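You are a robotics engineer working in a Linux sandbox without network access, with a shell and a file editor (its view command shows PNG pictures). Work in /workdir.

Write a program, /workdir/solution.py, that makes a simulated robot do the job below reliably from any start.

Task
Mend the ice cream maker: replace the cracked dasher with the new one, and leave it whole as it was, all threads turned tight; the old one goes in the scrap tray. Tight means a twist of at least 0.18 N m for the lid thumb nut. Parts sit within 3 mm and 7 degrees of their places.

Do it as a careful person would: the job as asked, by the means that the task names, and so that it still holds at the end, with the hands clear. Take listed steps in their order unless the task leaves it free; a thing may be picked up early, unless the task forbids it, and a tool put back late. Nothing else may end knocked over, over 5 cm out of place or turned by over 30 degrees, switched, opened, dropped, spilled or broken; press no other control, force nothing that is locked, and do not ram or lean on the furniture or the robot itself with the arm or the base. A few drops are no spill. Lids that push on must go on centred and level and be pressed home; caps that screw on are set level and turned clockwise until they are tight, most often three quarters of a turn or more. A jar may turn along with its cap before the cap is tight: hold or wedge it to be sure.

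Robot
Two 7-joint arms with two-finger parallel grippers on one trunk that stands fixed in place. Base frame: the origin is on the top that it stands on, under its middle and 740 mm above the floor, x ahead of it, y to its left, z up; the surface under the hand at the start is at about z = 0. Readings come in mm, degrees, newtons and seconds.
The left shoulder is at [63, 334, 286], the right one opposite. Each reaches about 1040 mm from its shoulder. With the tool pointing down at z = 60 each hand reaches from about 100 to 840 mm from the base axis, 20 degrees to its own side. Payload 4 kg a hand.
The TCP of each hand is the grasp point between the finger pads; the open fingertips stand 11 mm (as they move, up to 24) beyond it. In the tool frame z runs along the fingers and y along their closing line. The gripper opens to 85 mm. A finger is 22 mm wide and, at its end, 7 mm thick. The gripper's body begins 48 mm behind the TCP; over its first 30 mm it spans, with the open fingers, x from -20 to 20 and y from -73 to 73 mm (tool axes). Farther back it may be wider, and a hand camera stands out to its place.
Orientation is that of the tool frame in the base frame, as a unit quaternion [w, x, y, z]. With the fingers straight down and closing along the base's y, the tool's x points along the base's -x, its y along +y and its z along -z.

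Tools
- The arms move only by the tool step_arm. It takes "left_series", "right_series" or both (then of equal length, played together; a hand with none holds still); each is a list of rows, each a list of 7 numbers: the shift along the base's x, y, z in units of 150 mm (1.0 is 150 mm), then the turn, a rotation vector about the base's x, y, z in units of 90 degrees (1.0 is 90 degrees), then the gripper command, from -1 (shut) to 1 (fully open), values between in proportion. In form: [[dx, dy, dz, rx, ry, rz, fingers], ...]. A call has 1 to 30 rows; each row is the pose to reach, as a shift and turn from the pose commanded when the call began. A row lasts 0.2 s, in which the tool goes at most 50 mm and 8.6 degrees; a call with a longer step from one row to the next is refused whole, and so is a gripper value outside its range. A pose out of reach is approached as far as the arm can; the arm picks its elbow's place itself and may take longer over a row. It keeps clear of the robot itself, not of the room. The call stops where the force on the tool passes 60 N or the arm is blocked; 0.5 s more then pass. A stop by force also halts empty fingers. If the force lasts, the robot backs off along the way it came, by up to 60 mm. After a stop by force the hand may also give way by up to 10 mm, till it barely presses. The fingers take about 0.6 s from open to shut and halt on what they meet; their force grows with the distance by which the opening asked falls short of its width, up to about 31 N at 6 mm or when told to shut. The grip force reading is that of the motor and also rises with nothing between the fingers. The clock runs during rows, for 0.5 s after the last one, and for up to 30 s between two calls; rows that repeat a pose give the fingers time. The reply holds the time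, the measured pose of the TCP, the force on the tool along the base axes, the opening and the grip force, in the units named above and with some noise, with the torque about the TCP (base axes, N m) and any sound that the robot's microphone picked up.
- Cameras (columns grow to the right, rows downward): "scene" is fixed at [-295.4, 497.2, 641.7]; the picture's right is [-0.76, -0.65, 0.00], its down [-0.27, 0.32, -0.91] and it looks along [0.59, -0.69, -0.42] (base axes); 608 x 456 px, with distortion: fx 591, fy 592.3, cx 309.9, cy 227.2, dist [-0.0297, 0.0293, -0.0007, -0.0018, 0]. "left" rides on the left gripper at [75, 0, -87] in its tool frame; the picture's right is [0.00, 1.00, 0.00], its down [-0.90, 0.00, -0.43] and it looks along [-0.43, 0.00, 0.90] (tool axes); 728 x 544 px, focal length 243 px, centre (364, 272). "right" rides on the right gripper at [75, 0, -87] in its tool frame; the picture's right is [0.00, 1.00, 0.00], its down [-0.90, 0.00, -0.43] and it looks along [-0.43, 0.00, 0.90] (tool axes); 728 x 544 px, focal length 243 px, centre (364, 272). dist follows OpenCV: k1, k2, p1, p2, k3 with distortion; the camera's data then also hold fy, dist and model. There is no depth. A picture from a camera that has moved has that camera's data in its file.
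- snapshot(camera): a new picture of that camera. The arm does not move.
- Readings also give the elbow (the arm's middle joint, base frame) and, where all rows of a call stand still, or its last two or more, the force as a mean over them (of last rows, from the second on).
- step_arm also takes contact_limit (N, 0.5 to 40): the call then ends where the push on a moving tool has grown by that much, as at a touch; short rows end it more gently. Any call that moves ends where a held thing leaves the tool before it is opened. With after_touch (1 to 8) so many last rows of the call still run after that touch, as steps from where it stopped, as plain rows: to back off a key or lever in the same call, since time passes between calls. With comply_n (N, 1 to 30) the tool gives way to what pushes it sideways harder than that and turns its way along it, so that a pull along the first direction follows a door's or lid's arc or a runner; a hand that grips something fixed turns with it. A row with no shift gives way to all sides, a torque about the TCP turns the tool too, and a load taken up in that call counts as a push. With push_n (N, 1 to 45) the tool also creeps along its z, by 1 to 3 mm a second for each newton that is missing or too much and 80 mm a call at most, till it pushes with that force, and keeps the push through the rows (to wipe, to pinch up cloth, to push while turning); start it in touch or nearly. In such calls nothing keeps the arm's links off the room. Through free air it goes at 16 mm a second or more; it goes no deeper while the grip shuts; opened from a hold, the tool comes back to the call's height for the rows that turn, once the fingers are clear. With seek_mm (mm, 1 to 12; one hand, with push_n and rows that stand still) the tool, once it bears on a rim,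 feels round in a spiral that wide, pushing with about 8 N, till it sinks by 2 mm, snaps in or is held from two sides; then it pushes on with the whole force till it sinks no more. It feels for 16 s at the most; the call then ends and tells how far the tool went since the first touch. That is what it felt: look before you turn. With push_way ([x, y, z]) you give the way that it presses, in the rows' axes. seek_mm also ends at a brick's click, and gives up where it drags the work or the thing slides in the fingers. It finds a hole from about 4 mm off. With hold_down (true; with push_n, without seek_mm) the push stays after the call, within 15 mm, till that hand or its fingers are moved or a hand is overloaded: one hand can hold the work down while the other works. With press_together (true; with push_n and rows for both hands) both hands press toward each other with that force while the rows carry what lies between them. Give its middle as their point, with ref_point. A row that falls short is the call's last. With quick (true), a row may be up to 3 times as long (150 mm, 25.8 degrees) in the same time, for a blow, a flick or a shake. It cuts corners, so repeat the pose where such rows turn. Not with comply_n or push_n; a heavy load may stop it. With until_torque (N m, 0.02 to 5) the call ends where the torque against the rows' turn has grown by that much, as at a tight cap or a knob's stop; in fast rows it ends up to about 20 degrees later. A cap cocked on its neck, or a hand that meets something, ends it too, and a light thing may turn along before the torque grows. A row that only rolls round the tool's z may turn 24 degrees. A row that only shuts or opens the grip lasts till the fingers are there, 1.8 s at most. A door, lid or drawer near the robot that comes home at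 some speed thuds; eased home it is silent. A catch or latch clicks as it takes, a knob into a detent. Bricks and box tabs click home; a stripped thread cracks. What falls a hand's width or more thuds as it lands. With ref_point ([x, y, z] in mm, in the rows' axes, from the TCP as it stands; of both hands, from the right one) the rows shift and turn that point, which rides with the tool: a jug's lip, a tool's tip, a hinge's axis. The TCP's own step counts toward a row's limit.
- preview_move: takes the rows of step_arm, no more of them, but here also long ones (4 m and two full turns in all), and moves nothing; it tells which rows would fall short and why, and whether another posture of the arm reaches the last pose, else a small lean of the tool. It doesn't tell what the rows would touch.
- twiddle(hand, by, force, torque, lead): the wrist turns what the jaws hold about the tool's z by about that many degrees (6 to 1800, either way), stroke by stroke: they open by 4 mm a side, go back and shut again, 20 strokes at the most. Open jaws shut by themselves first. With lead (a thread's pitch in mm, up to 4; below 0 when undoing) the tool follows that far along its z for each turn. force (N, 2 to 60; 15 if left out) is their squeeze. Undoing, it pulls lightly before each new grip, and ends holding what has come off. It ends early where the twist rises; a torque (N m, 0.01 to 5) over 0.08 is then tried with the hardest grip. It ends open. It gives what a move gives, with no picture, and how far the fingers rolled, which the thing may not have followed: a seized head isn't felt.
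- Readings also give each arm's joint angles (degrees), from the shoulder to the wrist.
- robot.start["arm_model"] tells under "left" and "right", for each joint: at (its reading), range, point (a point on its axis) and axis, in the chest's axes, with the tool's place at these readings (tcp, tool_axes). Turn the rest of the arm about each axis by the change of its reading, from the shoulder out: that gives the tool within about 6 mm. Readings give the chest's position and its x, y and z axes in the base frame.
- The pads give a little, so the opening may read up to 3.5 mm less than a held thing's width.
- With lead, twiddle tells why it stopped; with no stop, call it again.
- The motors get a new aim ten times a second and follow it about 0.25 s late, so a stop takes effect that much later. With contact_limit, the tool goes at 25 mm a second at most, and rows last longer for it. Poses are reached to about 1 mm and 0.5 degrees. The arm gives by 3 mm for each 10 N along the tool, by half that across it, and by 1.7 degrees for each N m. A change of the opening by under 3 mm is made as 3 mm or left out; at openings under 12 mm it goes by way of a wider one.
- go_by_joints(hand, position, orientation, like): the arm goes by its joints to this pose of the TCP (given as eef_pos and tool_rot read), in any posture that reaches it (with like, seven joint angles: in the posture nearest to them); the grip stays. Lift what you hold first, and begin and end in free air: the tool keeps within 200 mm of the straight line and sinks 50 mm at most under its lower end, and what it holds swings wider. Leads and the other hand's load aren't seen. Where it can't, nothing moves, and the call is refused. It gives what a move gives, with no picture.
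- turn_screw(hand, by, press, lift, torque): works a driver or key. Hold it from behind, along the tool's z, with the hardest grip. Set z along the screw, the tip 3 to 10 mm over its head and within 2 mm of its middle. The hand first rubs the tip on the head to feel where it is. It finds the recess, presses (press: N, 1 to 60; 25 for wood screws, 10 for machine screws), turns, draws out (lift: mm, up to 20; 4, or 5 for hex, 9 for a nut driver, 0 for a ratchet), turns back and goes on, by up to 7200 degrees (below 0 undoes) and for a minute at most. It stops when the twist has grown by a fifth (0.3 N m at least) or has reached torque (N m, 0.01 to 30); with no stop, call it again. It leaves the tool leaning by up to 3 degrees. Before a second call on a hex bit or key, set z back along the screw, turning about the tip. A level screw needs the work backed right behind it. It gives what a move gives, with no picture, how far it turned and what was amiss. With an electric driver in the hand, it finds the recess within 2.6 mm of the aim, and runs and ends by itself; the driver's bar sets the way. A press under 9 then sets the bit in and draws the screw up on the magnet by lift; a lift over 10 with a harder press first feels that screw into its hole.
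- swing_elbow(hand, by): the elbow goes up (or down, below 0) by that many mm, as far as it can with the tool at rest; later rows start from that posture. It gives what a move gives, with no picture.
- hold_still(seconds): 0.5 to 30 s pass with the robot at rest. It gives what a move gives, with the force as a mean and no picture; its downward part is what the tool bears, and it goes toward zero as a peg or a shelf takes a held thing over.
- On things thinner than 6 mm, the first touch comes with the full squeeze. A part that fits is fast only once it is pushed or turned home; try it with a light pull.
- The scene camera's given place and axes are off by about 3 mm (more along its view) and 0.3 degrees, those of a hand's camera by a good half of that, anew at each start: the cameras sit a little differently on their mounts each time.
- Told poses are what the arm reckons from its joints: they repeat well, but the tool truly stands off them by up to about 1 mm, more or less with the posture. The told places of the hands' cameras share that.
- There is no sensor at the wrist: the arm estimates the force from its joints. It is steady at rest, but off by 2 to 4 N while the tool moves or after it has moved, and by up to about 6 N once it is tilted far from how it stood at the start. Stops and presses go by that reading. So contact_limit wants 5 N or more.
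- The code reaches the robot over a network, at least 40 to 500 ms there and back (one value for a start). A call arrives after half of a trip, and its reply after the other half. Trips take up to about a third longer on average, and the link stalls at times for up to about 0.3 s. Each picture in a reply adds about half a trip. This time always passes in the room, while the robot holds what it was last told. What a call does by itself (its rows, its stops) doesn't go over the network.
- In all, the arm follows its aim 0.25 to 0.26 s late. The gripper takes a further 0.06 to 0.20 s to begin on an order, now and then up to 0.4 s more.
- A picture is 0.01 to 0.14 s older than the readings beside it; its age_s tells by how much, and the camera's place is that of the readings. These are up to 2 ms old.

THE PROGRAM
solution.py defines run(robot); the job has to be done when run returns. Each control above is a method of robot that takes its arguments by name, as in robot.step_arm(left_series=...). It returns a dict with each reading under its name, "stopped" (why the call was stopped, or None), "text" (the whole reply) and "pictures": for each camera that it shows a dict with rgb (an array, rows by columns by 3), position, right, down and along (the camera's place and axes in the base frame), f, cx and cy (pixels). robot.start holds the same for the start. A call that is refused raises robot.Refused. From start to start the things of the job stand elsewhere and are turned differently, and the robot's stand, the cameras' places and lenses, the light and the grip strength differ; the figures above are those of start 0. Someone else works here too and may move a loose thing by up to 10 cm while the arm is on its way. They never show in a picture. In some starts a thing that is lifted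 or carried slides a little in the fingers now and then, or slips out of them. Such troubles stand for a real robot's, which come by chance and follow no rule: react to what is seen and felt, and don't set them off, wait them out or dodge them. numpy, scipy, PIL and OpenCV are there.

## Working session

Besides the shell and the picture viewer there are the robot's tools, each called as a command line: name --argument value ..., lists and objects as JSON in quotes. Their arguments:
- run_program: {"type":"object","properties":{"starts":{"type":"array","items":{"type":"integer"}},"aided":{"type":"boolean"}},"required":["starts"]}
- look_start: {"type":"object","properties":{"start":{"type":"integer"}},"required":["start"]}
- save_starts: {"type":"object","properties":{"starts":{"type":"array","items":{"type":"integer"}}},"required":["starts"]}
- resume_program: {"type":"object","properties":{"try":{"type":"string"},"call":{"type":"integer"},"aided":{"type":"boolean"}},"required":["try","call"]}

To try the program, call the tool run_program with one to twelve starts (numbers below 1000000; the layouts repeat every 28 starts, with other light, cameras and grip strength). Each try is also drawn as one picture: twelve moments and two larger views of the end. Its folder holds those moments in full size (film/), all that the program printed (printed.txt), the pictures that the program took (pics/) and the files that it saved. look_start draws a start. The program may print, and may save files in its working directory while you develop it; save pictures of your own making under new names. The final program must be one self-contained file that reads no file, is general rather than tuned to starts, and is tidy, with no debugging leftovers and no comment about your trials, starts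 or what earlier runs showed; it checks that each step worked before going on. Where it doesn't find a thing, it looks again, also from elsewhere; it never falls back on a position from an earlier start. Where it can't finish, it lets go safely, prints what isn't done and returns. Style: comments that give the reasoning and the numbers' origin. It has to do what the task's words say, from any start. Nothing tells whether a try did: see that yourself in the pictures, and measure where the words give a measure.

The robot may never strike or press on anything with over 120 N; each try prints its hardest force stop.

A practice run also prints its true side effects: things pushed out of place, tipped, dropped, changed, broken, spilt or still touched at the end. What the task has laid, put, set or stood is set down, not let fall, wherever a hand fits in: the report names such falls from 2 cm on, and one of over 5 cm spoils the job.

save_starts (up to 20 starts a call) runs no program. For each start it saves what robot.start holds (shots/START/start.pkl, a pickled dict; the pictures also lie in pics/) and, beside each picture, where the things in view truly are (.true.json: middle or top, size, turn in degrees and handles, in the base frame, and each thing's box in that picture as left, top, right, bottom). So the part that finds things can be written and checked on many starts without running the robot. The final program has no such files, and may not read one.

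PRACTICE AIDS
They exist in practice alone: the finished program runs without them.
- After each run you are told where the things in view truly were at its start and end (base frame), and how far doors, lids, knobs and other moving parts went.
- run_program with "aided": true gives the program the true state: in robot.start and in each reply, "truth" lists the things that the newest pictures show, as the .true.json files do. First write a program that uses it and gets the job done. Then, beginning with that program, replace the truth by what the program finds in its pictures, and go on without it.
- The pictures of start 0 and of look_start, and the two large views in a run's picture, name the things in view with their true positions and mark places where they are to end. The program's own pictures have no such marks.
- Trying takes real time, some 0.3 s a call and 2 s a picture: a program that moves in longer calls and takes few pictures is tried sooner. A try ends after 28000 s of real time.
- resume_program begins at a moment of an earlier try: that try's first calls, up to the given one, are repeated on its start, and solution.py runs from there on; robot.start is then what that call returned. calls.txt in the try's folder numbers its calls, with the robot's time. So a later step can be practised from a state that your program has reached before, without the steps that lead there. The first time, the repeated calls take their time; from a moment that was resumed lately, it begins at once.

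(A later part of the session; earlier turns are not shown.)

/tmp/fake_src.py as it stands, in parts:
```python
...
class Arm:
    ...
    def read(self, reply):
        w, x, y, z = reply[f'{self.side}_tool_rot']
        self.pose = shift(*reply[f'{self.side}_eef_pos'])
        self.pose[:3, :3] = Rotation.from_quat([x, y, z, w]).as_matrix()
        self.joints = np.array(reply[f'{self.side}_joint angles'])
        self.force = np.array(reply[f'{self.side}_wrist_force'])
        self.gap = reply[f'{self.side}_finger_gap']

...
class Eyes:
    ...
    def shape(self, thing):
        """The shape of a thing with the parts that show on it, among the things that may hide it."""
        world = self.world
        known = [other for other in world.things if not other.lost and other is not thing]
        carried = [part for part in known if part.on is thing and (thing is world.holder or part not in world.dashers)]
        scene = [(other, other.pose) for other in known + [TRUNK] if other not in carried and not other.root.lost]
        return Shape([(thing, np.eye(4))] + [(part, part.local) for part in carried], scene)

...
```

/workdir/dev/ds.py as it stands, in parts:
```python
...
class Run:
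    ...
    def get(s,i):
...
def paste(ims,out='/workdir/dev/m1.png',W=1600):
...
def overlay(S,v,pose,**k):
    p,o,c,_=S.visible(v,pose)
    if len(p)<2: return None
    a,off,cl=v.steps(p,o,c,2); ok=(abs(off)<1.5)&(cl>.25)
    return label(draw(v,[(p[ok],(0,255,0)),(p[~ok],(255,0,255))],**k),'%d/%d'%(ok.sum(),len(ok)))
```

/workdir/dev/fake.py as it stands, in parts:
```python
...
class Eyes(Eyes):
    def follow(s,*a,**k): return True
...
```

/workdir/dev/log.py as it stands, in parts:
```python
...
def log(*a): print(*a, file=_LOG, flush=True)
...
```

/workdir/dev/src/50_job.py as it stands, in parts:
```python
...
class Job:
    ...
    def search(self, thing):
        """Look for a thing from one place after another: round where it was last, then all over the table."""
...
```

```bash
cd /workdir/dev; python3 - <<'P'
import glob,re,numpy as np
D=[]
for f in glob.glob('../runs/033*/log.txt')+glob.glob('../runs/027*/log.txt'):
    L=open(f).read().split('\n')
    for a,b in zip(L,L[1:]):
        if 'roll<wind<screw_on' in a and 'jaws<' in b and float(re.search(r'gap (\S+)',a)[1])<30 and 'stopped' not in a:
            tz=[float(re.search(r'tz (\S+)',x)[1]) for x in (a,b)]; y=[float(re.findall(r'\[(.*?)\]',x)[1].split()[2]) for x in (a,b)]
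            D.append((tz[0]-tz[1],(y[0]-y[1]+180)%360-180))
D=np.array(D); print(len(D)); print(np.percentile(D,[0,2,16,50,84,98,100],axis=0).T.round(2))
P
f=../runs/033_start64/log.txt; grep -n -B10 -A12 "did not come to rest" $f | cut -c1-190
```

```text
150
[[-0.19 -0.14 -0.04  0.    0.06  0.13  0.28]
 [-0.6  -0.6  -0.5  -0.1   0.    0.3   0.3 ]]
64- 47 150.0 r holds<unscrew<pick [ 402.7 -310.8  156.3] [  0.1  -0.2 -16.8] f [-1.  -0.1 -2.2] tz 0.18 gap 26.8 q [-38  27 -55 117  29  50 130]
65- 48 150.9 r holds<unscrew<pick [ 402.7 -310.8  152.8] [  0.   -0.2 -16.8] f [-0.3  0.2 -0.1] tz 0.26 gap 26.8 q [-37  27 -54 118  29  50 129]
66- 49 152.1 r feel<pick<lay_aside [ 402.4 -310.7  167.4] [  0.1  -0.2 -16.8] f [-0.1 -0.2 -2.4] tz 0.21 gap 26.8 q [-39  26 -56 116  27  52 131]
67- 50 153.2 r pick<lay_aside<take_off [ 402.8 -310.7  207.6] [  0.   -0.2 -16.8] f [-0.1 -0.9 -1.3] tz -0.05 gap 26.8 q [-43  22 -60 112  22  58 136]
68- 51 160.6 r swing<travel<go [ 520.1 -510.    87.5] [ -0.    0.1 165.1] f [-1.2  1.4 -0.4] tz 0.2 gap 26.8 q [-22  39   0  94   0  46   6]
69- 52 LOOK look006.png right look<bring<set_down
70-      follow first thumb nut True 0.82 moved [ 0.3 -0.1 -0. ] [-0.  -0.2  0. ] true-est [-0.4  0.1  0. ] yaw -149/-44.9 tilt 0/0.3
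71- 53 162.1 r move<set_down<lay_aside [ 519.9 -509.8   68.4] [  0.   -0.1 165.1] f [-1.   0.   0.5] tz 0.14 gap 26.8 q [-22  41   0  95   0  44   6]
72- 54 164.2 r feel<set_down<lay_aside [ 519.9 -509.9   36.8] [  0.   -0.1 165.1] f [-0.8 -0.4  1.7] tz 0.34 gap 26.8 q [-22  44   0  96   0  40   6]
73- 55 165.5 r feel<set_down<lay_aside [ 519.9 -509.9   36.8] [  0.   -0.1 165.1] f [-0.7 -0.5  0.3] tz 0.36 gap 26.8 q [-22  44   0  96   0  40   6] TOUCH
74:!!!! TROUBLE the first thumb nut did not come to rest at the height expected
75- 56 172.0 r feel<back_off<attempt [ 519.5 -509.8  177. ] [  0.   -0.1 165.1] f [-1.4 -0.3 -2.1] tz -0.04 gap 26.8 q [-22  32   0  88   0  60   7]
76- 57 174.2 r swing<travel<go [ 519.9 -509.6   88.1] [  0.   -0.1 165.1] f [-1.  -0.2  0.6] tz 0.27 gap 26.8 q [-21  39   0  94   0  47   7]
77- 58 LOOK look007.png right look<bring<set_down
78-      follow first thumb nut True 0.73 moved [ 5.5 -1.5 -2.4] [-2.2 -9.7 -2.3] true-est [-3.9  0.8 -5. ] yaw -150/-47.6 tilt 0/10.0
79- 59 176.7 r travel<go<bring [ 519.8 -510.   169. ] [  0.   -0.1 165.1] f [-1.1 -0.9 -1. ] tz 0.08 gap 26.8 q [-21  32   0  89   0  59   7]
80- 60 179.2 r swing<swing<travel [ 424.5 -199.4  235.3] [  -1.3   -5.  -171.3] f [ 0.4 -1.7  1. ] tz -0.02 gap 26.8 q [18 18  0 99 -2 68 -8]
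81- 61 181.7 r swing<swing<travel [188.1 -89.2 280.9] [  -0.1  -10.1 -147.8] f [1.7 0.4 0.4] tz 0.25 gap 26.8 q [ 53   4  -4 108  -4  77 -24]
82- 62 184.5 r swing<travel<go [189.2 -90.   90.7] [  -0.2  -10.1 -147.8] f [0.1 0.3 0.5] tz 0.38 gap 26.8 q [ 55  24  -2 127  -6  38 -20]
83- 63 LOOK look008.png right look<bring<set_down
84-      follow first thumb nut True 0.81 moved [-2.2 -1.3 -2.2] [-1.6  2.7  0.9] true-est [-1.8 -1.2 -2. ] yaw -102/0.8 tilt 10/3.2
85- 64 186.1 r move<set_down<lay_aside [190.1 -89.8  73.7] [   0.3   -7.1 -148.4] f [-0.9 -0.8  1.7] tz 0.3 gap 26.8 q [ 57  25  -1 131  -5  31 -22]
86- 65 188.1 r feel<set_down<lay_aside [189.5 -89.9  41.9] [   0.3   -7.1 -148.4] f [-0.5  1.2  0.5] tz 0.3 gap 26.8 q [ 57  30  -2 132  -5  24 -22]
```

```bash
cd /workdir/dev; cat > /tmp/t.py <<'P'
exec(open('/workdir/dev/ds.py').read())
ims=[]
for n,i,nm in (('033_start64',6,1),('033_start64',7,1),('033_start64',29,2),('033_start64',38,0),('033_start66',19,5),('033_start66',20,5)):
    r=Run(n); w,v,a=r.get(i); E=Eyes(None,w); t=w.parts[nm]
    ims.append(overlay(E.shape(t),v,t.pose,size=260)); E.follow(t,v); ims.append(overlay(E.shape(t),v,t.pose,size=260))
paste(ims,W=1100)
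P
python3 /tmp/t.py; awk '/put in the new/,/put on the lid/' ../runs/033_start66/log.txt | cut -c1-190 | head -40
```

```text
==== put in the new dasher call 133
134 369.3 l swing<swing<travel [344.1 180.6 294.8] [ -1.8 -21.1 147.6] f [ 1.  -0.7 -1.2] tz -0.37 gap 34.5 q [29 19 -1 90  3 92  2]
135 372.1 l swing<swing<travel [249.4 330.2 400.3] [   0.1    0.1 -179.8] f [ 2.1 -1.   0.1] tz -0.12 gap 34.5 q [  0 -17   0 103   0  94   0]
136 375.2 r swing<travel<go [ 451.5 -496.7  199.8] [  -0.1   -0.3 -163.2] f [ 2.  -0.5 -0.1] tz 0.21 gap 60.5 q [-24  22  -1 100   0  58  40]
137 376.9 r jaws<approach<pick [ 451.2 -497.   200. ] [  -0.1   -0.2 -163.3] f [ 2.  -0.7 -0.1] tz 0.19 gap 85.1 q [-24  22  -1 100   0  58  40]
138 LOOK look017.png right look<inspect<approach
      follow dasher holder True 0.93 moved [-1.5  0.6  0. ] [ 0.   0.  -0.4] true-est [0.9 0.1 0.5] yaw -74/-73.6 tilt 0/0.0
      follow new dasher True 0.95 moved [-0.  0.  0.] [ 0.   0.1 -0. ] true-est [ 0.9  0.1 -0.8] yaw -74/-73.6 tilt 0/0.1
139 381.1 r move<approach<pick [ 450.1 -497.6  185.2] [  -0.    -0.2 -163.8] f [ 0.3 -2.3 -0.5] tz 0.3 gap 34.5 q [-24  23  -1 101   0  56  39]
140 384.1 r feel<approach<pick [ 450.2 -497.2  139.9] [  -0.1   -0.2 -163.8] f [ 0.4  0.1 -0.4] tz 0.34 gap 34.5 q [-24  27  -1 105   0  48  39]
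141 385.7 r jaws<grip<pick [ 450.3 -497.2  140.1] [  -0.    -0.2 -163.8] f [ 0.7  0.  -0.1] tz 0.34 gap 9.9 q [-24  27  -1 105   0  48  39]
142 387.4 r feel<pick<take [ 450.2 -496.9  155.3] [  -0.    -0.2 -163.8] f [ 0.4  0.9 -0.5] tz 0.17 gap 9.9 q [-24  26  -1 104   0  51  39]
143 388.7 r pick<take<insert [ 450.1 -496.9  200. ] [  -0.    -0.2 -163.8] f [ 0.2 -0.3 -2.3] tz 0.03 gap 9.9 q [-24  22  -1 100   0  58  39]
144 393.5 r swing<travel<go [ 439.6 -167.4  326.5] [ -0.    0.1 172.2] f [ 0.7  0.1 -1.6] tz 0.21 gap 9.9 q [ 22  14  -1  86   0  79 -31]
145 394.9 r swing<travel<go [ 439.7 -169.6  286.6] [ -0.    0.1 172.2] f [ 0.9 -1.4 -0.8] tz 0.42 gap 9.9 q [ 22  16  -1  92   0  72 -31]
146 LOOK look018.png right look<bring<insert
      follow new dasher True 0.90 moved [ 0.6 -0.2  0.1] [-0.1 -0.2  0.3] true-est [-0.1 -0.3 -0.4] yaw -98/-97.5 tilt 0/0.4
      follow tub True 0.90 moved [-0.9  0.1 -0. ] [0.  0.  0.2] true-est [0.5 0.9 0.5] yaw -98/-97.7 tilt 0/0.0
147 398.0 r move<insert<fit [ 438.3 -168.1  286.9] [  0.   -0.2 172.2] f [ 1.  -1.2 -0.7] tz 0.2 gap 9.9 q [ 22  16  -1  92   0  73 -31]
148 399.1 r move<insert<fit [ 438.3 -169.   254. ] [  0.1  -0.4 172.1] f [-0.5 -1.5 -1.9] tz 0.36 gap 9.9 q [ 22  17  -1  96   0  67 -31]
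149 405.8 r feel<insert<fit [ 438.4 -168.5  169.1] [  0.1  -0.4 172.1] f [ 0.6 -1.3 -1. ] tz 0.28 gap 9.9 q [ 22  23  -1 105   0  52 -31]
150 408.5 r feel<insert<fit [ 438.6 -168.3  152.1] [  0.1  -0.4 172.1] f [ 0.4 -1.9 -1.7] tz 0.26 gap 9.9 q [ 22  25  -1 106   0  49 -31] TOUCH
151 410.5 r fit<stand<step2 [ 438.8 -168.5  152.1] [  0.   -0.3 172.1] f [ 0.8 -1.1 -2.3] tz 0.21 gap 9.9 q [ 22  25  -1 106   0  49 -31] TOUCH
152 412.1 r jaws<release<fit [ 438.8 -168.5  152. ] [  0.   -0.3 172.1] f [ 0.6 -1.3 -2.8] tz 0.21 gap 34.5 q [ 22  25  -1 106   0  49 -31]
153 413.7 r release<fit<stand [ 438.  -168.9  212.6] [  0.   -0.3 172.1] f [ 1.7 -0.4 -1.5] tz 0.11 gap 34.5 q [ 22  20  -1 101   0  60 -31]
154 LOOK look019.png right look<inspect<fit
      follow tub True 0.93 moved [-0.4  0.1 -0. ] [ 0.   0.  -0.1] true-est [1.  0.8 0.5] yaw -98/-97.8 tilt 0/0.0
      follow new dasher True 0.62 moved [0.1 0.4 0.3] [15.9 10.3  6.8] true-est [-1.9 18.6  2.1] yaw -98/-92.5 tilt 9/19.0
!!!! TROUBLE the new dasher has moved
155 419.1 r feel<back_off<attempt [ 438.9 -168.6  270. ] [  0.   -0.3 172.1] f [ 1.7  0.  -0.2] tz 0.09 gap 34.5 q [ 22  16  -1  94   0  70 -31]
156 422.3 r swing<travel<go [ 464.5 -204.5  207.2] [ -15.4  -11.4 -179.6] f [ 1.8 -1.4 -2. ] tz 0.25 gap 34.5 q [  4  28  -1  93 -17  70   0]
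157 424.0 r jaws<approach<pick [ 464.4 -204.3  207.2] [ -15.3  -11.4 -179.6] f [ 1.7 -1.5 -1.9] tz 0.25 gap 84.9 q [  4  28  -1  93 -17  70   0]
158 LOOK look020.png right look<inspect<approach
      follow tub True 0.90 moved [-0.1  0.2 -0. ] [0.  0.  0.1] true-est [1.  0.6 0.5] yaw -98/-97.7 tilt 0/0.0
      follow new dasher True 0.69 moved [-0.3  0.2  0.1] [-12.9   0.3  -0.6] true-est [-1.9  1.6 -0.6] yaw -98/-93.1 tilt 9/11.6
!!!! TROUBLE the new dasher has moved
159 429.6 r feel<back_off<attempt [ 464.5 -204.4  269.9] [ -15.3  -11.3 -179.6] f [-0.2 -1.4 -2.4] tz 0.13 gap 84.9 q [  4  24  -1  86 -16  80  -3]
160 432.2 r swing<travel<go [ 462.5 -173.7  209.8] [ -1.9  -1.3 177.2] f [ 0.7 -0.5 -1.6] tz 0.21 gap 84.9 q [ 20  22   1  97  -3  61 -21]
161 LOOK look021.png right look<inspect<approach
      follow tub True 0.93 moved [ 0.5  0.2 -1.1] [ 0.  0. -0.] true-est [0.5 0.5 1.6] yaw -98/-97.7 tilt 0/0.0
```

View /workdir/dev/m1.png

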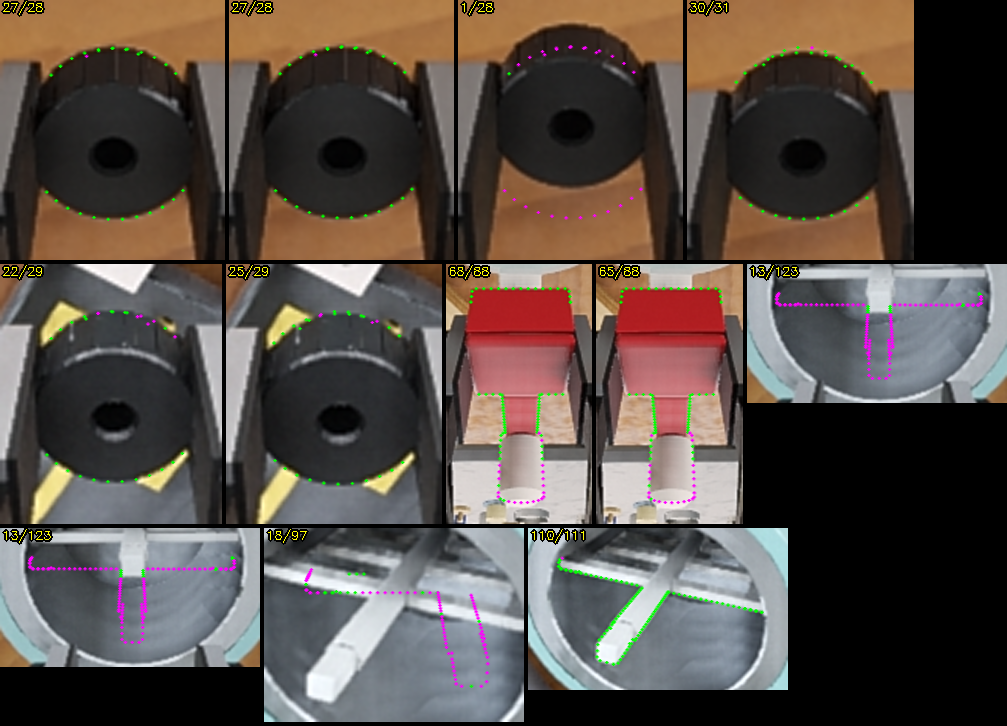

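```bash
cd /workdir/dev; awk '/put in the new/,/put on the lid/' ../runs/033_start66/log.txt | cut -c1-190 | tail -14; for f in ../runs/033*/log.txt; do grep -E "fit<stand<step2" $f | cut -c1-140; done
```

```text
168 LOOK look022.png right look<bring<insert
      follow new dasher True 0.90 moved [-0.2 -0.1  0.8] [-0.1  0.1  0.3] true-est [0.7 0.2 0.4] yaw -97/-97.2 tilt 0/0.3
      follow tub True 0.93 moved [ 0.4 -0.6  0. ] [0. 0. 0.] true-est [0.1 1.  1.6] yaw -98/-97.7 tilt 0/0.0
169 451.0 r move<insert<fit [ 436.9 -168.9  285.5] [ -0.   10.  171.9] f [ 0.6  0.2 -0.8] tz 0.29 gap 9.9 q [ 29  10   2 101   6  61 -38]
170 452.0 r move<insert<fit [ 436.9 -168.4  252.2] [ -0.   10.  171.9] f [-1.9 -1.5 -1.4] tz 0.26 gap 9.9 q [ 29  12   2 105   7  55 -39]
171 458.7 r feel<insert<fit [ 437.4 -168.3  168. ] [ -0.   10.  172.1] f [ 1.6 -1.  -2.3] tz 0.38 gap 9.9 q [ 29  18   2 114   8  40 -41]
172 461.5 r feel<insert<fit [ 437.3 -168.6  149.9] [ -0.   10.  171.9] f [-1.3  0.  -2.8] tz 0.43 gap 9.9 q [ 29  20   2 116   8  36 -41] TOUCH
173 463.5 r fit<stand<step2 [ 437.3 -168.3  149.9] [ -0.    9.9 171.9] f [-0.6  0.3 -2. ] tz 0.36 gap 9.9 q [ 29  20   2 115   8  36 -42] TOUCH
174 465.1 r jaws<release<fit [ 437.5 -169.1  149.8] [ -0.    9.9 171.9] f [-0.1  0.5 -2.7] tz 0.03 gap 34.5 q [ 29  20   2 116   8  36 -41]
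175 466.8 r release<fit<stand [ 436.6 -169.1  210.2] [ -0.   10.  171.9] f [ 1.  -1.1 -0.7] tz 0.19 gap 34.5 q [ 29  14   2 110   7  48 -40]
176 LOOK look023.png right look<inspect<fit
      follow tub True 0.93 moved [-0.7  0.3  0. ] [ 0.  0. -0.] true-est [0.8 0.8 1.6] yaw -98/-97.7 tilt 0/0.0
      follow new dasher True 0.87 moved [-0. -0.  0.] [ 0.1 -0.2  0. ] true-est [ 1.  -0.   0.3] yaw -98/-97.7 tilt 0/0.2
==== put on the lid call 176
159 381.3 l fit<stand<step2 [ 292.2 -104.5  151.9] [ 0.   0.  68.9] f [-2.   0.9  9. ] tz 0.18 gap 10.1 q [60 34 -3 90  2 56 48]
160 364.0 r fit<stand<step2 [ 331.5 -184.2  151.9] [ -0.1  -9.9 164.7] f [-1.4  1.6  0.8] tz 0.17 gap 9.9 q [ 21  18  -1 118  -7  52 -32] TO
157 424.9 r fit<stand<step2 [ 233.2 -244.5  151.8] [  0.   -0.3 179.5] f [1.3 0.1 1.2] tz -0.03 gap 9.9 q [ 24   0  -2 142   0  39 -26] TOUC
160 390.2 r fit<stand<step2 [ 264.2 -193.3  151.9] [  0.4 -10.3 143.2] f [ 0.9 -1.1  0.5] tz -0.14 gap 9.9 q [ 15  10  -9 131 -10  45 -53] T
153 401.8 l fit<stand<step2 [409.  185.6 151.9] [ 0.1  0.1 96.2] f [-1.4  0.6  1.6] tz 0.11 gap 10.0 q [ 23  21   1 113   0  46  62] TOUCH
170 422.7 r fit<stand<step2 [ 406.2 -222.6  152.1] [  0.1   0.1 178.1] f [ 0.9 -0.9  1. ] tz 0.29 gap 10.1 q [ 16  19  -2 115   1  45 -20] T
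156 364.9 r fit<stand<step2 [309.2 -78.7 151.9] [  0.   -9.9 157.1] f [-2.  -0.3  1.6] tz 0.1 gap 10.0 q [ 36  22  -2 113 -10  51 -54] TOUCH
151 410.5 r fit<stand<step2 [ 438.8 -168.5  152.1] [  0.   -0.3 172.1] f [ 0.8 -1.1 -2.3] tz 0.21 gap 9.9 q [ 22  25  -1 106   0  49 -31] TO
173 463.5 r fit<stand<step2 [ 437.3 -168.3  149.9] [ -0.    9.9 171.9] f [-0.6  0.3 -2. ] tz 0.36 gap 9.9 q [ 29  20   2 115   8  36 -42] TO
171 460.6 r fit<stand<step2 [ 284.  -306.4  151.8] [  0.    0.  110.9] f [-1.5  1.1  0.5] tz 0.28 gap 10.1 q [  3   4  -3 137   0  39 -75] T
156 417.0 r fit<stand<step2 [ 365.3 -150.6  151.7] [  0.1  -0.1 -74.3] f [ 0.  -0.1  2.4] tz -0.09 gap 9.9 q [ 30  18  -1 117   0  44  75] T
165 421.2 r fit<stand<step2 [ 245.8 -166.6  151.6] [  0.1   0.1 -61.3] f [ 1.5 -0.6  0.7] tz 0.23 gap 10.0 q [ 40   6  -1 134   0  39  77] T
153 383.6 r fit<stand<step2 [ 311.9 -168.3  152. ] [ -0.2  -0.  158.3] f [-0.9  0.6 -1.5] tz 0.14 gap 10.1 q [ 24  13 -10 126   3  42 -58] T
```

```bash
cd /workdir/dev; wc -l src/*; cat src/00_head.py src/10_things.py src/20_arm.py
```

```text
   79 src/00_head.py
  228 src/10_things.py
  175 src/20_arm.py
  326 src/30_vision.py
  265 src/40_plan.py
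  354 src/50_job.py
   55 src/60_run.py
 1482 total
"""Mend the ice cream maker: replace the cracked dasher with the new one.

The order is the leaflet's, backwards and then forwards: crank, thumb nuts and lid come off and
wait on the table, the cracked dasher is laid in the scrap tray, the new one is stood in the can,
and lid, nuts and crank go back on.

Every thing is a model of a few boxes and cylinders. The models serve to find the things in the
pictures, to fit their outlines for an exact place, and to keep the arms clear of them. The hand
looks before each grip and before each setting down, and goes the last stretch by touch. A step
that meets something unexpected raises Trouble and is planned anew from what is seen then.

Units are mm, degrees and newtons; poses are 4 x 4 matrices, in the base frame unless told otherwise.
"""
from functools import cache
from itertools import product, repeat

import cv2
import numpy as np
from numpy.linalg import inv, norm
from scipy.ndimage import gaussian_filter1d
from scipy.spatial import ConvexHull
from scipy.spatial.transform import Rotation


class Trouble(Exception):
    """A step did not go as expected; the text says what was seen or felt."""


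# ---------------------------------------------------------------------------------------- poses

def motion(way, rotation):
    """The pose that turns by a rotation vector and then shifts; stacks of them give a stack."""
    way, rotation = np.broadcast_arrays(way, np.radians(rotation))
    pose = np.tile(np.eye(4), (*way.shape[:-1], 1, 1))
    pose[..., :3, 3] = way
    pose[..., :3, :3] = Rotation.from_rotvec(rotation.reshape(-1, 3).copy()).as_matrix().reshape(*way.shape, 3)
    return pose


def shift(x=0.0, y=0.0, z=0.0):
    return motion(np.stack(np.broadcast_arrays(x, y, z), -1), np.zeros(3))


def turn(x=0.0, y=0.0, z=0.0):
    return motion(np.zeros(3), np.stack(np.broadcast_arrays(x, y, z), -1))


def apply(pose, points):
    """Points carried along by one pose, or by each of a stack of poses."""
    return points @ np.swapaxes(pose[..., :3, :3], -1, -2) + pose[..., None, :3, 3]


def yaw_of(pose):
    return np.degrees(np.arctan2(pose[..., 1, 0], pose[..., 0, 0]))


def lean_of(tools):
    """How far tool poses lean from pointing straight down."""
    return np.degrees(np.arccos(np.clip(-tools[..., 2, 2], -1, 1)))


def tilt_between(one, other):
    """How far one pose is tipped against another, whatever their yaws."""
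    return np.degrees(np.arccos(np.clip(one[2, :3] @ other[2, :3], -1, 1)))


def difference(start, end):
    """The shift and the rotation vector, in base axes, that lead from one pose to another."""
    rotation = Rotation.from_matrix(end[:3, :3] @ start[:3, :3].T)
    return end[:3, 3] - start[:3, 3], rotation.as_rotvec(degrees=True)


def apart(one, other, mm, degrees):
    step, rotation = difference(one, other)
    return norm(step) > mm or norm(rotation) > degrees


DOWN = np.diag([-1.0, 1.0, -1.0, 1.0])  # fingers straight down, closing along y


# --------------------------------------------------------------------------------------- things

WHITE, PALE, PRINTED, GREY, BLACK, RED, YELLOW, PINE, PLAIN = range(9)  # PLAIN pieces are not looked for


class Piece:
    """A box or an upright cylinder of one colour, in the frame of the thing it belongs to.

    `hollow` makes a vessel of it, open at the top: the thickness of its wall and of its floor.
    """

    def __init__(self, colour, is_round, half, pose, hollow=None):
        self.colour, self.is_round, self.half, self.pose = colour, is_round, np.array(half, float), pose
        self.hollow = hollow

    def distance(self, points):
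        """Distance of points (in the piece's own frame) from its surface, negative inside."""
        over = np.abs(points) - self.half
        if self.is_round:
            over = np.stack([np.hypot(points[..., 0], points[..., 1]) - self.half[0], over[..., 2]], -1)
        distance = norm(np.maximum(over, 0), axis=-1) + np.minimum(over.max(-1), 0)
        if self.hollow:
            wall, floor = self.hollow
            to_wall = -over[..., :-1].max(-1) - wall
            to_wall = np.where(to_wall > 0, np.hypot(to_wall, np.maximum(over[..., -1], 0)), to_wall)
            return np.maximum(distance, np.minimum(to_wall, points[..., 2] + self.half[2] - floor))
        return distance

    def hit(self, eye, rays):
        """At what multiple of its length each ray from the eye meets the piece; infinite if never."""
        rays = np.where(rays == 0, 1e-9, rays)
        middle, spread = -eye / rays, self.half / np.abs(rays)
        if self.is_round:
            square = (rays[:, :2] ** 2).sum(1, keepdims=True)
            middle[:, :2] = nearest = -rays[:, :2] @ eye[:2, None] / square
            chord = nearest ** 2 + (self.half[0] ** 2 - eye[:2] @ eye[:2]) / square
            spread[:, :2] = np.sign(chord) * np.sqrt(np.abs(chord))
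        enter, leave = (middle - spread).max(1), (middle + spread).min(1)
        is_open = self.distance(eye + enter[:, None] * rays) > 0.01 if self.hollow else False
        return np.where((enter > 0) & (enter < leave), np.where(is_open, leave, enter), np.inf)

    def edges(self):
        """Rows for points along the edges: place, the two faces' normals, radius and inner depth.

        The flanks of a cylinder depend on the view: they are points of its axis, with a radius.
        """
        axes, depth = np.eye(3), np.median(self.half)
        spacing = max(2.5, depth / 10)

        def along(axis):
            count = int(2 * self.half[axis] / spacing) + 1
            return np.outer((2 * np.arange(count) + 1) / count - 1, self.half * axes[axis])

        if self.is_round:
            angles = np.linspace(0, 2 * np.pi, int(2 * np.pi * self.half[0] / spacing), endpoint=False)
            sides = np.stack([np.cos(angles), np.sin(angles), 0 * angles], 1)
            rows = [((side + end) * self.half, side, end, 0) for side in sides for end in (axes[2], -axes[2])]
            rows += [(point, axes[0], side, self.half[0]) for point in along(2) for side in (axes[1], -axes[1])]
        else:
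            rows = [(point + (first + second) * self.half, first, second, 0) for k in range(3) for point in along(k)
                    for first in (axes[k - 1], -axes[k - 1]) for second in (axes[k - 2], -axes[k - 2])]
        return np.array([np.r_[(*row, depth)] for row in rows])


def box(colour, xs, ys, zs, pose=np.eye(4), hollow=None):
    low, high = np.array([xs, ys, zs], float).T
    return Piece(colour, False, (high - low) / 2, pose @ shift(*(high + low) / 2), hollow)


def cylinder(colour, radius, zs, x=0.0, y=0.0, hollow=None):
    return Piece(colour, True, (radius, radius, (zs[1] - zs[0]) / 2), shift(x, y, np.mean(zs)), hollow)


# The sizes are measured in the hand cameras' pictures. Each origin lies in the underside; x runs
# along the ears of tub and lid, the crank's arm, the dasher's paddle and the long side of the rest.
STUD_X = 88.0
TUB = [cylinder(PALE, 70.2, (0, 114.6), hollow=(19, 18)), cylinder(PLAIN, 52, (17, 114), hollow=(1, 1)),
       box(PALE, (65, 101.5), (-13.8, 13.8), (96, 114.6)), box(PALE, (-101.5, -65), (-13.8, 13.8), (96, 114.6)),
       cylinder(PLAIN, 3, (115, 135), STUD_X), cylinder(PLAIN, 3, (115, 135), -STUD_X)]
LID = [cylinder(PALE, 70, (0, 5)), box(PALE, (-102.2, 102.2), (-14.1, 14.1), (0, 5)), cylinder(PALE, 18, (5, 38))]
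NUT = [cylinder(BLACK, 14, (8.7, 20)), cylinder(BLACK, 9, (0, 8.7))]
CRANK = [box(RED, (-15.7, 15.7), (-15.7, 15.7), (0, 20.7)), box(RED, (0, 60.5), (-6.5, 6.5), (14, 21)),
         cylinder(WHITE, 8.5, (21, 43), 52)]
HOLDER = [box(PINE, (-54.7, 54.7), (-34.7, 34.7), (0, 21))]
TRAY = [box(GREY, (-94.5, 94.5), (-64.5, 64.5), (0, 30), hollow=(1, 4)),  # it widens toward its rim
        *[box(GREY, (-half, half), (out - 5, out), (27, 30), turn(z=yaw + side))
          for yaw, half, out in ((0, 90, 69), (90, 60, 99)) for side in (0, 180)]]
LEAFLET = [box(PRINTED, (-210, 210), (0, 303), (0, 2), shift(y=-95) @ turn(x=61)),
           box(PRINTED, (-210, 210), (-96, 96), (0, 3)),
           box(PLAIN, (-205, 205), (-68, 85), (0, 45))]  # so that nothing is taken to lie under it


def dasher(colour):
    return [cylinder(colour, 5, (2, 135)), box(colour, (-3.5, 3.5), (-3.5, 3.5), (135, 151.5)),
            *[box(colour, (x - 4.8, x + 4.8), (-1.9, 1.9), (16.3, 87.7)) for x in (-43, 43)],
            *[box(colour, (-47.8, 47.8), (-1.9, 1.9), (z - 4.2, z + 4.2)) for z in (20.5, 52, 83.5)]]


PINCH = 10.0  # the middle of the closed pads' useful length lies this far beyond the TCP


class Grasp:
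    """The ways to pinch a part at a point where it is `width` thick, as tool poses in its frame.

    The closing line lies level in the part at one of the yaws; the hand may lean any way about it.
    """

    def __init__(self, point, width, yaws, cost=0.0):
        self.width, self.cost = width, cost
        yaw, lean = np.array(list(product(yaws, range(0, 360, 10)))).T
        self.tools = shift(*point) @ turn(z=yaw) @ DOWN @ turn(y=lean) @ shift(z=-PINCH)


class Thing:
    """A rigid thing. It rests `on` another thing, in a hand or (None) freely in the room.

    tips: turns about x and y that give the stances in which it can lie on the table, handiest first.
    """

    def __init__(self, name, pieces, on=None, local=None, tips=((0, 0),)):
        self.name, self.pieces, self.on, self.local = name, pieces, on, local
        self.lost = local is None  # then it has to be looked for, and its pose is only where it was last
        self.corners = np.vstack([apply(p.pose, np.array(list(product((-1, 1), repeat=3))) * p.half) for p in pieces])
        self.low, self.high = self.corners.min(0), self.corners.max(0)
        self.middle = (self.low + self.high) / 2
        axes = [np.linspace(a, b, int((b - a) / 20) + 2) for a, b in zip(self.low, self.high)]
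        grid = np.array(list(product(*axes)))
        self.points = grid[self.distance(grid, np.eye(4)) < 8]  # a rough cloud for clearance checks
        self.stances = np.array([shift(z=-apply(turn(*tip), self.corners)[:, 2].min()) @ turn(*tip) for tip in tips])

    @property
    def pose(self):
        return self.local if self.on is None else self.on.pose @ self.local

    @property
    def root(self):
        """The thing that this one stands on, or else itself."""
        return self.on if isinstance(self.on, Thing) else self

    def rest(self, on, pose):
        self.on, self.local, self.lost = on, pose if on is None else inv(on.pose) @ pose, False

    def centre(self, poses):
        return apply(poses, self.middle[None])[..., 0, :]

    def distance(self, points, pose=None):
        pose = self.pose if pose is None else pose
        return np.min([p.distance(apply(inv(pose @ p.pose), points)) for p in self.pieces], axis=0)


class Part(Thing):
    """A thing that is handled.

    seat: its place in the tub's frame; entry: how high over the seat it can first meet the machine;
    lift: the way up from the seat into free air; lean: how far the hand may lean to fit it;
    nudges: offsets to feel round with when it does not go in at once.
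    """

    def __init__(self, name, pieces, on, seat, grasps, entry, lift, lean, nudges=(), tips=((0, 0),)):
        super().__init__(name, pieces, on, seat, tips)
        self.seat, self.grasps, self.entry, self.lift, self.lean = seat, grasps, entry, lift, lean
        self.nudges = [np.eye(4), np.eye(4), *nudges]  # the second try follows a new look
        self.width = grasps[0].width  # where it is being held
        self.origin = on, seat  # where it was taken from
        self.fell_from, self.threaded = None, pieces is NUT


def ring(radius, count):
    return [shift(radius * np.cos(a), radius * np.sin(a)) for a in np.linspace(0, 2 * np.pi, count, endpoint=False)]


def twists(*angles):
    return [turn(z=sign * angle) for angle in angles for sign in (1, -1)]


class World:
    """What is known of the things on the table."""

    def __init__(self):
        self.tub, self.holder = Thing('tub', TUB), Thing('dasher holder', HOLDER)
        self.tray, self.leaflet = Thing('scrap tray', TRAY), Thing('leaflet', LEAFLET)
        # The nudges are about as wide as each fit's play: 1.2 mm and 6 degrees for the crank's
        # square hole, 0.7 mm for a nut, 1 mm and 0.7 degrees for the lid, 3 mm for the dasher.
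        self.crank = Part('crank', CRANK, self.tub, shift(z=153),
                          [Grasp((0, 0, 17), 32, (0, 180)), Grasp((52, 0, 35), 17, (0, 90, 180, 270), cost=4)],
                          entry=17, lift=60, lean=26, nudges=ring(1.6, 6) + twists(7) + ring(3.2, 12),
                          tips=[(0, 0), (0, -90), (0, 18), (0, -159), (90, 0), (-90, 0)])
        self.nuts = [Part(name, NUT, self.tub, shift(x, 0, 121), [Grasp((0, 0, 18.5), 28, range(0, 360, 30))],
                          entry=14, lift=55, lean=14, nudges=ring(1.0, 6) + ring(2.0, 12),
                          tips=[(0, 0), (0, 90), (0, 180)])
                     for name, x in (('first thumb nut', STUD_X), ('second thumb nut', -STUD_X))]
        self.lid = Part('lid', LID, self.tub, shift(z=115), [Grasp((0, 0, 26), 36, (90, -90, 60, -60, 120, -120))],
                        entry=55, lift=100, lean=26, nudges=ring(1.4, 6) + twists(0.9, 1.8) + ring(2.8, 12))
        shaft = [Grasp((0, 0, 124), 10, (90, -90)), Grasp((0, 0, 124), 10, (60, -60, 120, -120), cost=3),
                 Grasp((0, 0, 108), 10, (90, -90), cost=3)]
        self.old, self.new = (Part(name, dasher(colour), self.tub, shift(z=18), shaft,
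                                   entry=97, lift=135, lean=75, nudges=ring(4, 6) + ring(8, 10), tips=[(90, 0), (-90, 0)])
                              for name, colour in (('cracked dasher', YELLOW), ('new dasher', WHITE)))
        self.new.on, self.new.local = self.holder, shift(z=6)
        self.table = None  # the corners of its outline
        self.bases = [self.leaflet, self.tub, self.holder, self.tray]  # in the order in which they are looked for
        self.dashers = [self.old, self.new]
        self.parts = [self.crank, *self.nuts, self.lid, *self.dashers]
        self.things = self.bases + self.parts

    def placed(self):
        """The things that have been seen somewhere."""
        return [thing for thing in self.things if thing.root.local is not None]

    def settle(self, thing, pose):
        """Note the pose at which a thing was found, and what it rests on there."""
        if thing is self.tub and thing.local is not None and pose[:3, 0] @ thing.pose[:3, 0] < 0:
            pose = pose @ turn(z=180)  # without its crank it looks the same either way round
        thing.rest(None, pose)
        if thing in self.parts:
            thing.fell_from = None
            off = inv(self.tub.pose @ thing.seat) @ pose
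            in_tray = apply(inv(self.tray.pose) @ pose, thing.corners)
            if norm(off[:2, 3]) < 12 and -6 < off[2, 3] < thing.entry + 5 and tilt_between(off, np.eye(4)) < 25:
                thing.rest(self.tub, pose)
            elif thing is self.new and norm((pose - self.holder.pose)[:3, 3]) < 12 and pose[2, 2] > 0.9:
                thing.rest(self.holder, pose)
            elif thing is self.old and (np.abs(in_tray) < self.tray.high + 2).all():
                thing.rest(self.tray, pose)
            thing.threaded = thing.threaded and thing.on is self.tub
            if thing.threaded:
                thing.local = thing.seat

# ----------------------------------------------------------------------------------------- arms

UPPER_ARM, FOREARM, HAND = 421.0, 314.0, 309.5  # from arm_model: shoulder, elbow, wrist, TCP
OPEN = 85.0
SPARE = 24.0  # the fingers pass a part opened so much wider than it is
TOUCH = 6.0  # N; the force estimate is off by up to 4 N in motion


class Arm:
    """One arm: its readings, its kinematics and its moves."""

    def __init__(self, robot, side):
        self.robot, self.side, self.sign = robot, side, 1 if side == 'left' else -1
        model, chest = robot.start['arm_model'][side], np.array(robot.start['chest position'])
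        self.model_joints, self.model_axes = np.array(model['at']), np.array(model['axis'])
        self.model_points = np.array(model['point']) + chest
        self.model_tool = shift(*np.array(model['tcp']) + chest)
        self.model_tool[:3, :3] = np.transpose(model['tool_axes'])
        stretched = self.forward(np.zeros((1, 7)))[1][0]
        self.shoulder = np.append(stretched[0, :2], stretched[1, 2])
        self.opening, self.load, self.glare = OPEN, None, 0.0
        self.read(robot.start)
        self.aim = self.pose.copy()  # the pose last commanded, from which the robot counts the rows

    @property
    def burden(self):
        """The part in the hand and its pose there."""
        return self.load, self.load and self.load.local

    def read(self, reply):
        w, x, y, z = reply[f'{self.side}_tool_rot']
        self.pose = shift(*reply[f'{self.side}_eef_pos'])
        self.pose[:3, :3] = Rotation.from_quat([x, y, z, w]).as_matrix()
        self.joints = np.array(reply[f'{self.side}_joint angles'])
        self.force = np.array(reply[f'{self.side}_wrist_force'])
        self.gap = reply[f'{self.side}_finger_gap']

    def forward(self, postures):
        """Tool poses and joint points for a stack of postures."""
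        carried, points = np.tile(np.eye(4), (len(postures), 1, 1)), []
        for axis, point, change in zip(self.model_axes, self.model_points, (postures - self.model_joints).T):
            points.append(apply(carried, point[None])[:, 0])
            step = np.tile(np.eye(4), (len(postures), 1, 1))
            step[:, :3, :3] = Rotation.from_rotvec(np.outer(change, axis), degrees=True).as_matrix()
            step[:, :3, 3] = point - step[:, :3, :3] @ point
            carried = carried @ step
        return carried @ self.model_tool, np.stack(points, 1)

    def inverse(self, poses, like=None):
        """Postures with the elbow straight up (third joint 0) for a stack of tool poses."""
        x, y, z = (poses[:, :3, 3] - HAND * poses[:, :3, 2] - self.shoulder).T
        out, heading = np.hypot(x, y), np.arctan2(y, x)
        cosine = (out * out + z * z - UPPER_ARM ** 2 - FOREARM ** 2) / (2 * UPPER_ARM * FOREARM)
        elbow = np.arccos(np.clip(cosine, -1, 1))
        pitch = np.arctan2(out, z) - np.arctan2(FOREARM * np.sin(elbow), UPPER_ARM + FOREARM * np.cos(elbow))
        forearm = Rotation.from_euler('ZY', np.stack([heading, pitch + elbow], 1))
        wrist = forearm.inv().as_matrix() @ poses[:, :3, :3] @ np.diag([-1, -1, 1])
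        # Of the wrist's two ways to get there, take the one nearer to `like`, or else the easier one.
        ways = []
        for way in (1, -1):
            twist = np.arctan2(way * wrist[:, 1, 2], way * wrist[:, 0, 2])
            bend = way * np.arccos(np.clip(wrist[:, 2, 2], -1, 1))
            roll = np.arctan2(way * wrist[:, 2, 1], -way * wrist[:, 2, 0])
            ways.append(np.degrees(np.stack([-self.sign * heading, pitch, 0 * pitch, elbow,
                                             self.sign * twist, bend, self.sign * roll], 1)))
        first, second = (self.strain(way) if like is None else np.abs(way - like)[:, 4] for way in ways)
        return np.where((first <= second)[:, None], *ways)

    @staticmethod
    def strain(postures):
        """A cost that grows toward the joints' limits and is infinite just short of them."""
        heading, _, _, elbow, twist, bend, roll = np.abs(postures).T
        roll = roll + np.minimum(twist, 40) / 2  # with a twisted forearm the roll drifts in straight moves
        cost = (np.maximum(elbow - 130, 0) / 8 + np.maximum(50 - elbow, 0) / 15 + np.maximum(25 - bend, 0) / 15
                + np.maximum(bend - 100, 0) / 15 + (roll / 150) ** 2 + twist / 150 + np.maximum(twist - 70, 0) / 20)
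        within = (heading < 150) & (elbow > 14) & (elbow < 143) & (twist < 150) & (bend < 114) & (roll < 166)
        return np.where(within, cost, np.inf)

    def call(self, control, **arguments):
        """Use a control of the robot, take its readings and see that the load is still there."""
        reply = control(**arguments)
        self.read(reply)
        self.aim = self.pose.copy()
        if self.load is not None and self.gap < self.load.width - 6:
            part, self.load = self.load, None
            part.on, part.local = part.origin
            part.lost, part.fell_from = True, self.pose[:3, 3]
            raise Trouble(f'the {part.name} slipped out of the fingers')
        if 'out of reach' in reply['text']:
            raise Trouble(f'the {self.side} arm fell short of its aim')
        return reply

    def step(self, way=(0, 0, 0), rotation=(0, 0, 0), mm=40.0, degrees=8.0, hold=0, **options):
        """Shift and turn in even rows of at most `mm` and `degrees`; True if an option stopped it."""
        count = int(max(norm(way) / mm, norm(rotation) / degrees)) + 1
        whole = np.append(np.divide(way, 150), np.divide(rotation, 90))
        rows = [[*map(float, whole * min((i + 1) / count, 1)), 2 * self.opening / OPEN - 1]
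                for i in range(count + hold)]
        aim = turn(*rotation) @ self.aim
        aim[:3, 3] = self.aim[:3, 3] + way
        stopped = self.call(self.robot.step_arm, **{f'{self.side}_series': rows}, **options)['stopped']
        if stopped and not options:
            raise Trouble(f'the {self.side} arm was stopped: {stopped}')
        if stopped:
            aim[2, 3] = self.pose[2, 3]
        if not apart(aim, self.pose, 5, 2):
            self.aim = aim
        return bool(stopped)

    def move(self, pose, **options):
        return self.step(*difference(self.aim, pose), **options)

    def feel(self, z, mm=5.0, beyond=0.0):
        """Go straight up or down to a height and a little `beyond` it, unless something is met.

        Gives how far short of the height the hand ends. An early stop counts only once it repeats,
        as the force estimate drifts. The stop comes 0.25 s late: rows of 2 mm add 8 N, of 5 mm 20 N.
        """
        way = np.sign(z - self.aim[2, 3])
        while True:
            before = self.pose[2, 3]
            rest = abs(z + way * beyond - self.aim[2, 3])
            stopped = self.step((0, 0, way * min(rest, 28 * mm)), mm=mm, contact_limit=TOUCH)
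            short = way * (z - self.pose[2, 3])
            if short < 3 or way * (self.pose[2, 3] - before) < 1:
                return short
            if stopped:
                mm = min(mm, 2.0)

    def roll(self, angle, rise=0.0, **options):
        """Turn the upright hand, anticlockwise seen from above. Faster rows would swing the elbow."""
        return self.step((0, 0, rise), (0, 0, angle), degrees=13, **options)

    def swing(self, first, last, pose):
        """Go by the joints from one posture to another, whose tool pose is given.

        The robot takes only ways that keep near the straight one, so a wide arc goes in halves.
        """
        middle = (first + last) / 2
        halfway = self.forward(middle[None])[0][0]
        way, rotation = difference(self.pose, pose)
        chord = turn(*rotation / 2) @ self.pose
        chord[:3, 3] = self.pose[:3, 3] + way / 2
        if not apart(halfway, chord, 80, 7):
            x, y, z, w = map(float, Rotation.from_matrix(pose[:3, :3]).as_quat())
            try:
                reply = self.call(self.robot.go_by_joints, hand=self.side, position=pose[:3, 3].tolist(),
                                  orientation=[w, x, y, z], like=last.tolist())
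            except self.robot.Refused:
                if not apart(halfway, chord, 12, 3):
                    self.move(pose)
                    return
            else:
                if reply['stopped'] or apart(self.pose, pose, 8, 4):
                    raise Trouble(f'the {self.side} arm did not arrive: {reply["stopped"]}')
                self.aim = pose.copy()
                return
        if np.abs(last - first).max() < 8:
            raise Trouble(f'the {self.side} arm cannot follow its way')
        self.swing(first, middle, halfway)
        self.swing(middle, last, pose)

    def jaws(self, opening):
        self.opening = opening
        self.step(hold=1)

    def grip(self, part):
        self.jaws(0)
        if abs(self.gap - part.width) > 4:  # the pads give by up to 3.5 mm
            found = self.gap
            self.jaws(part.width + SPARE)
            part.lost = True
            raise Trouble(f'the fingers closed to {found:.0f} mm instead of on the {part.name}')
```

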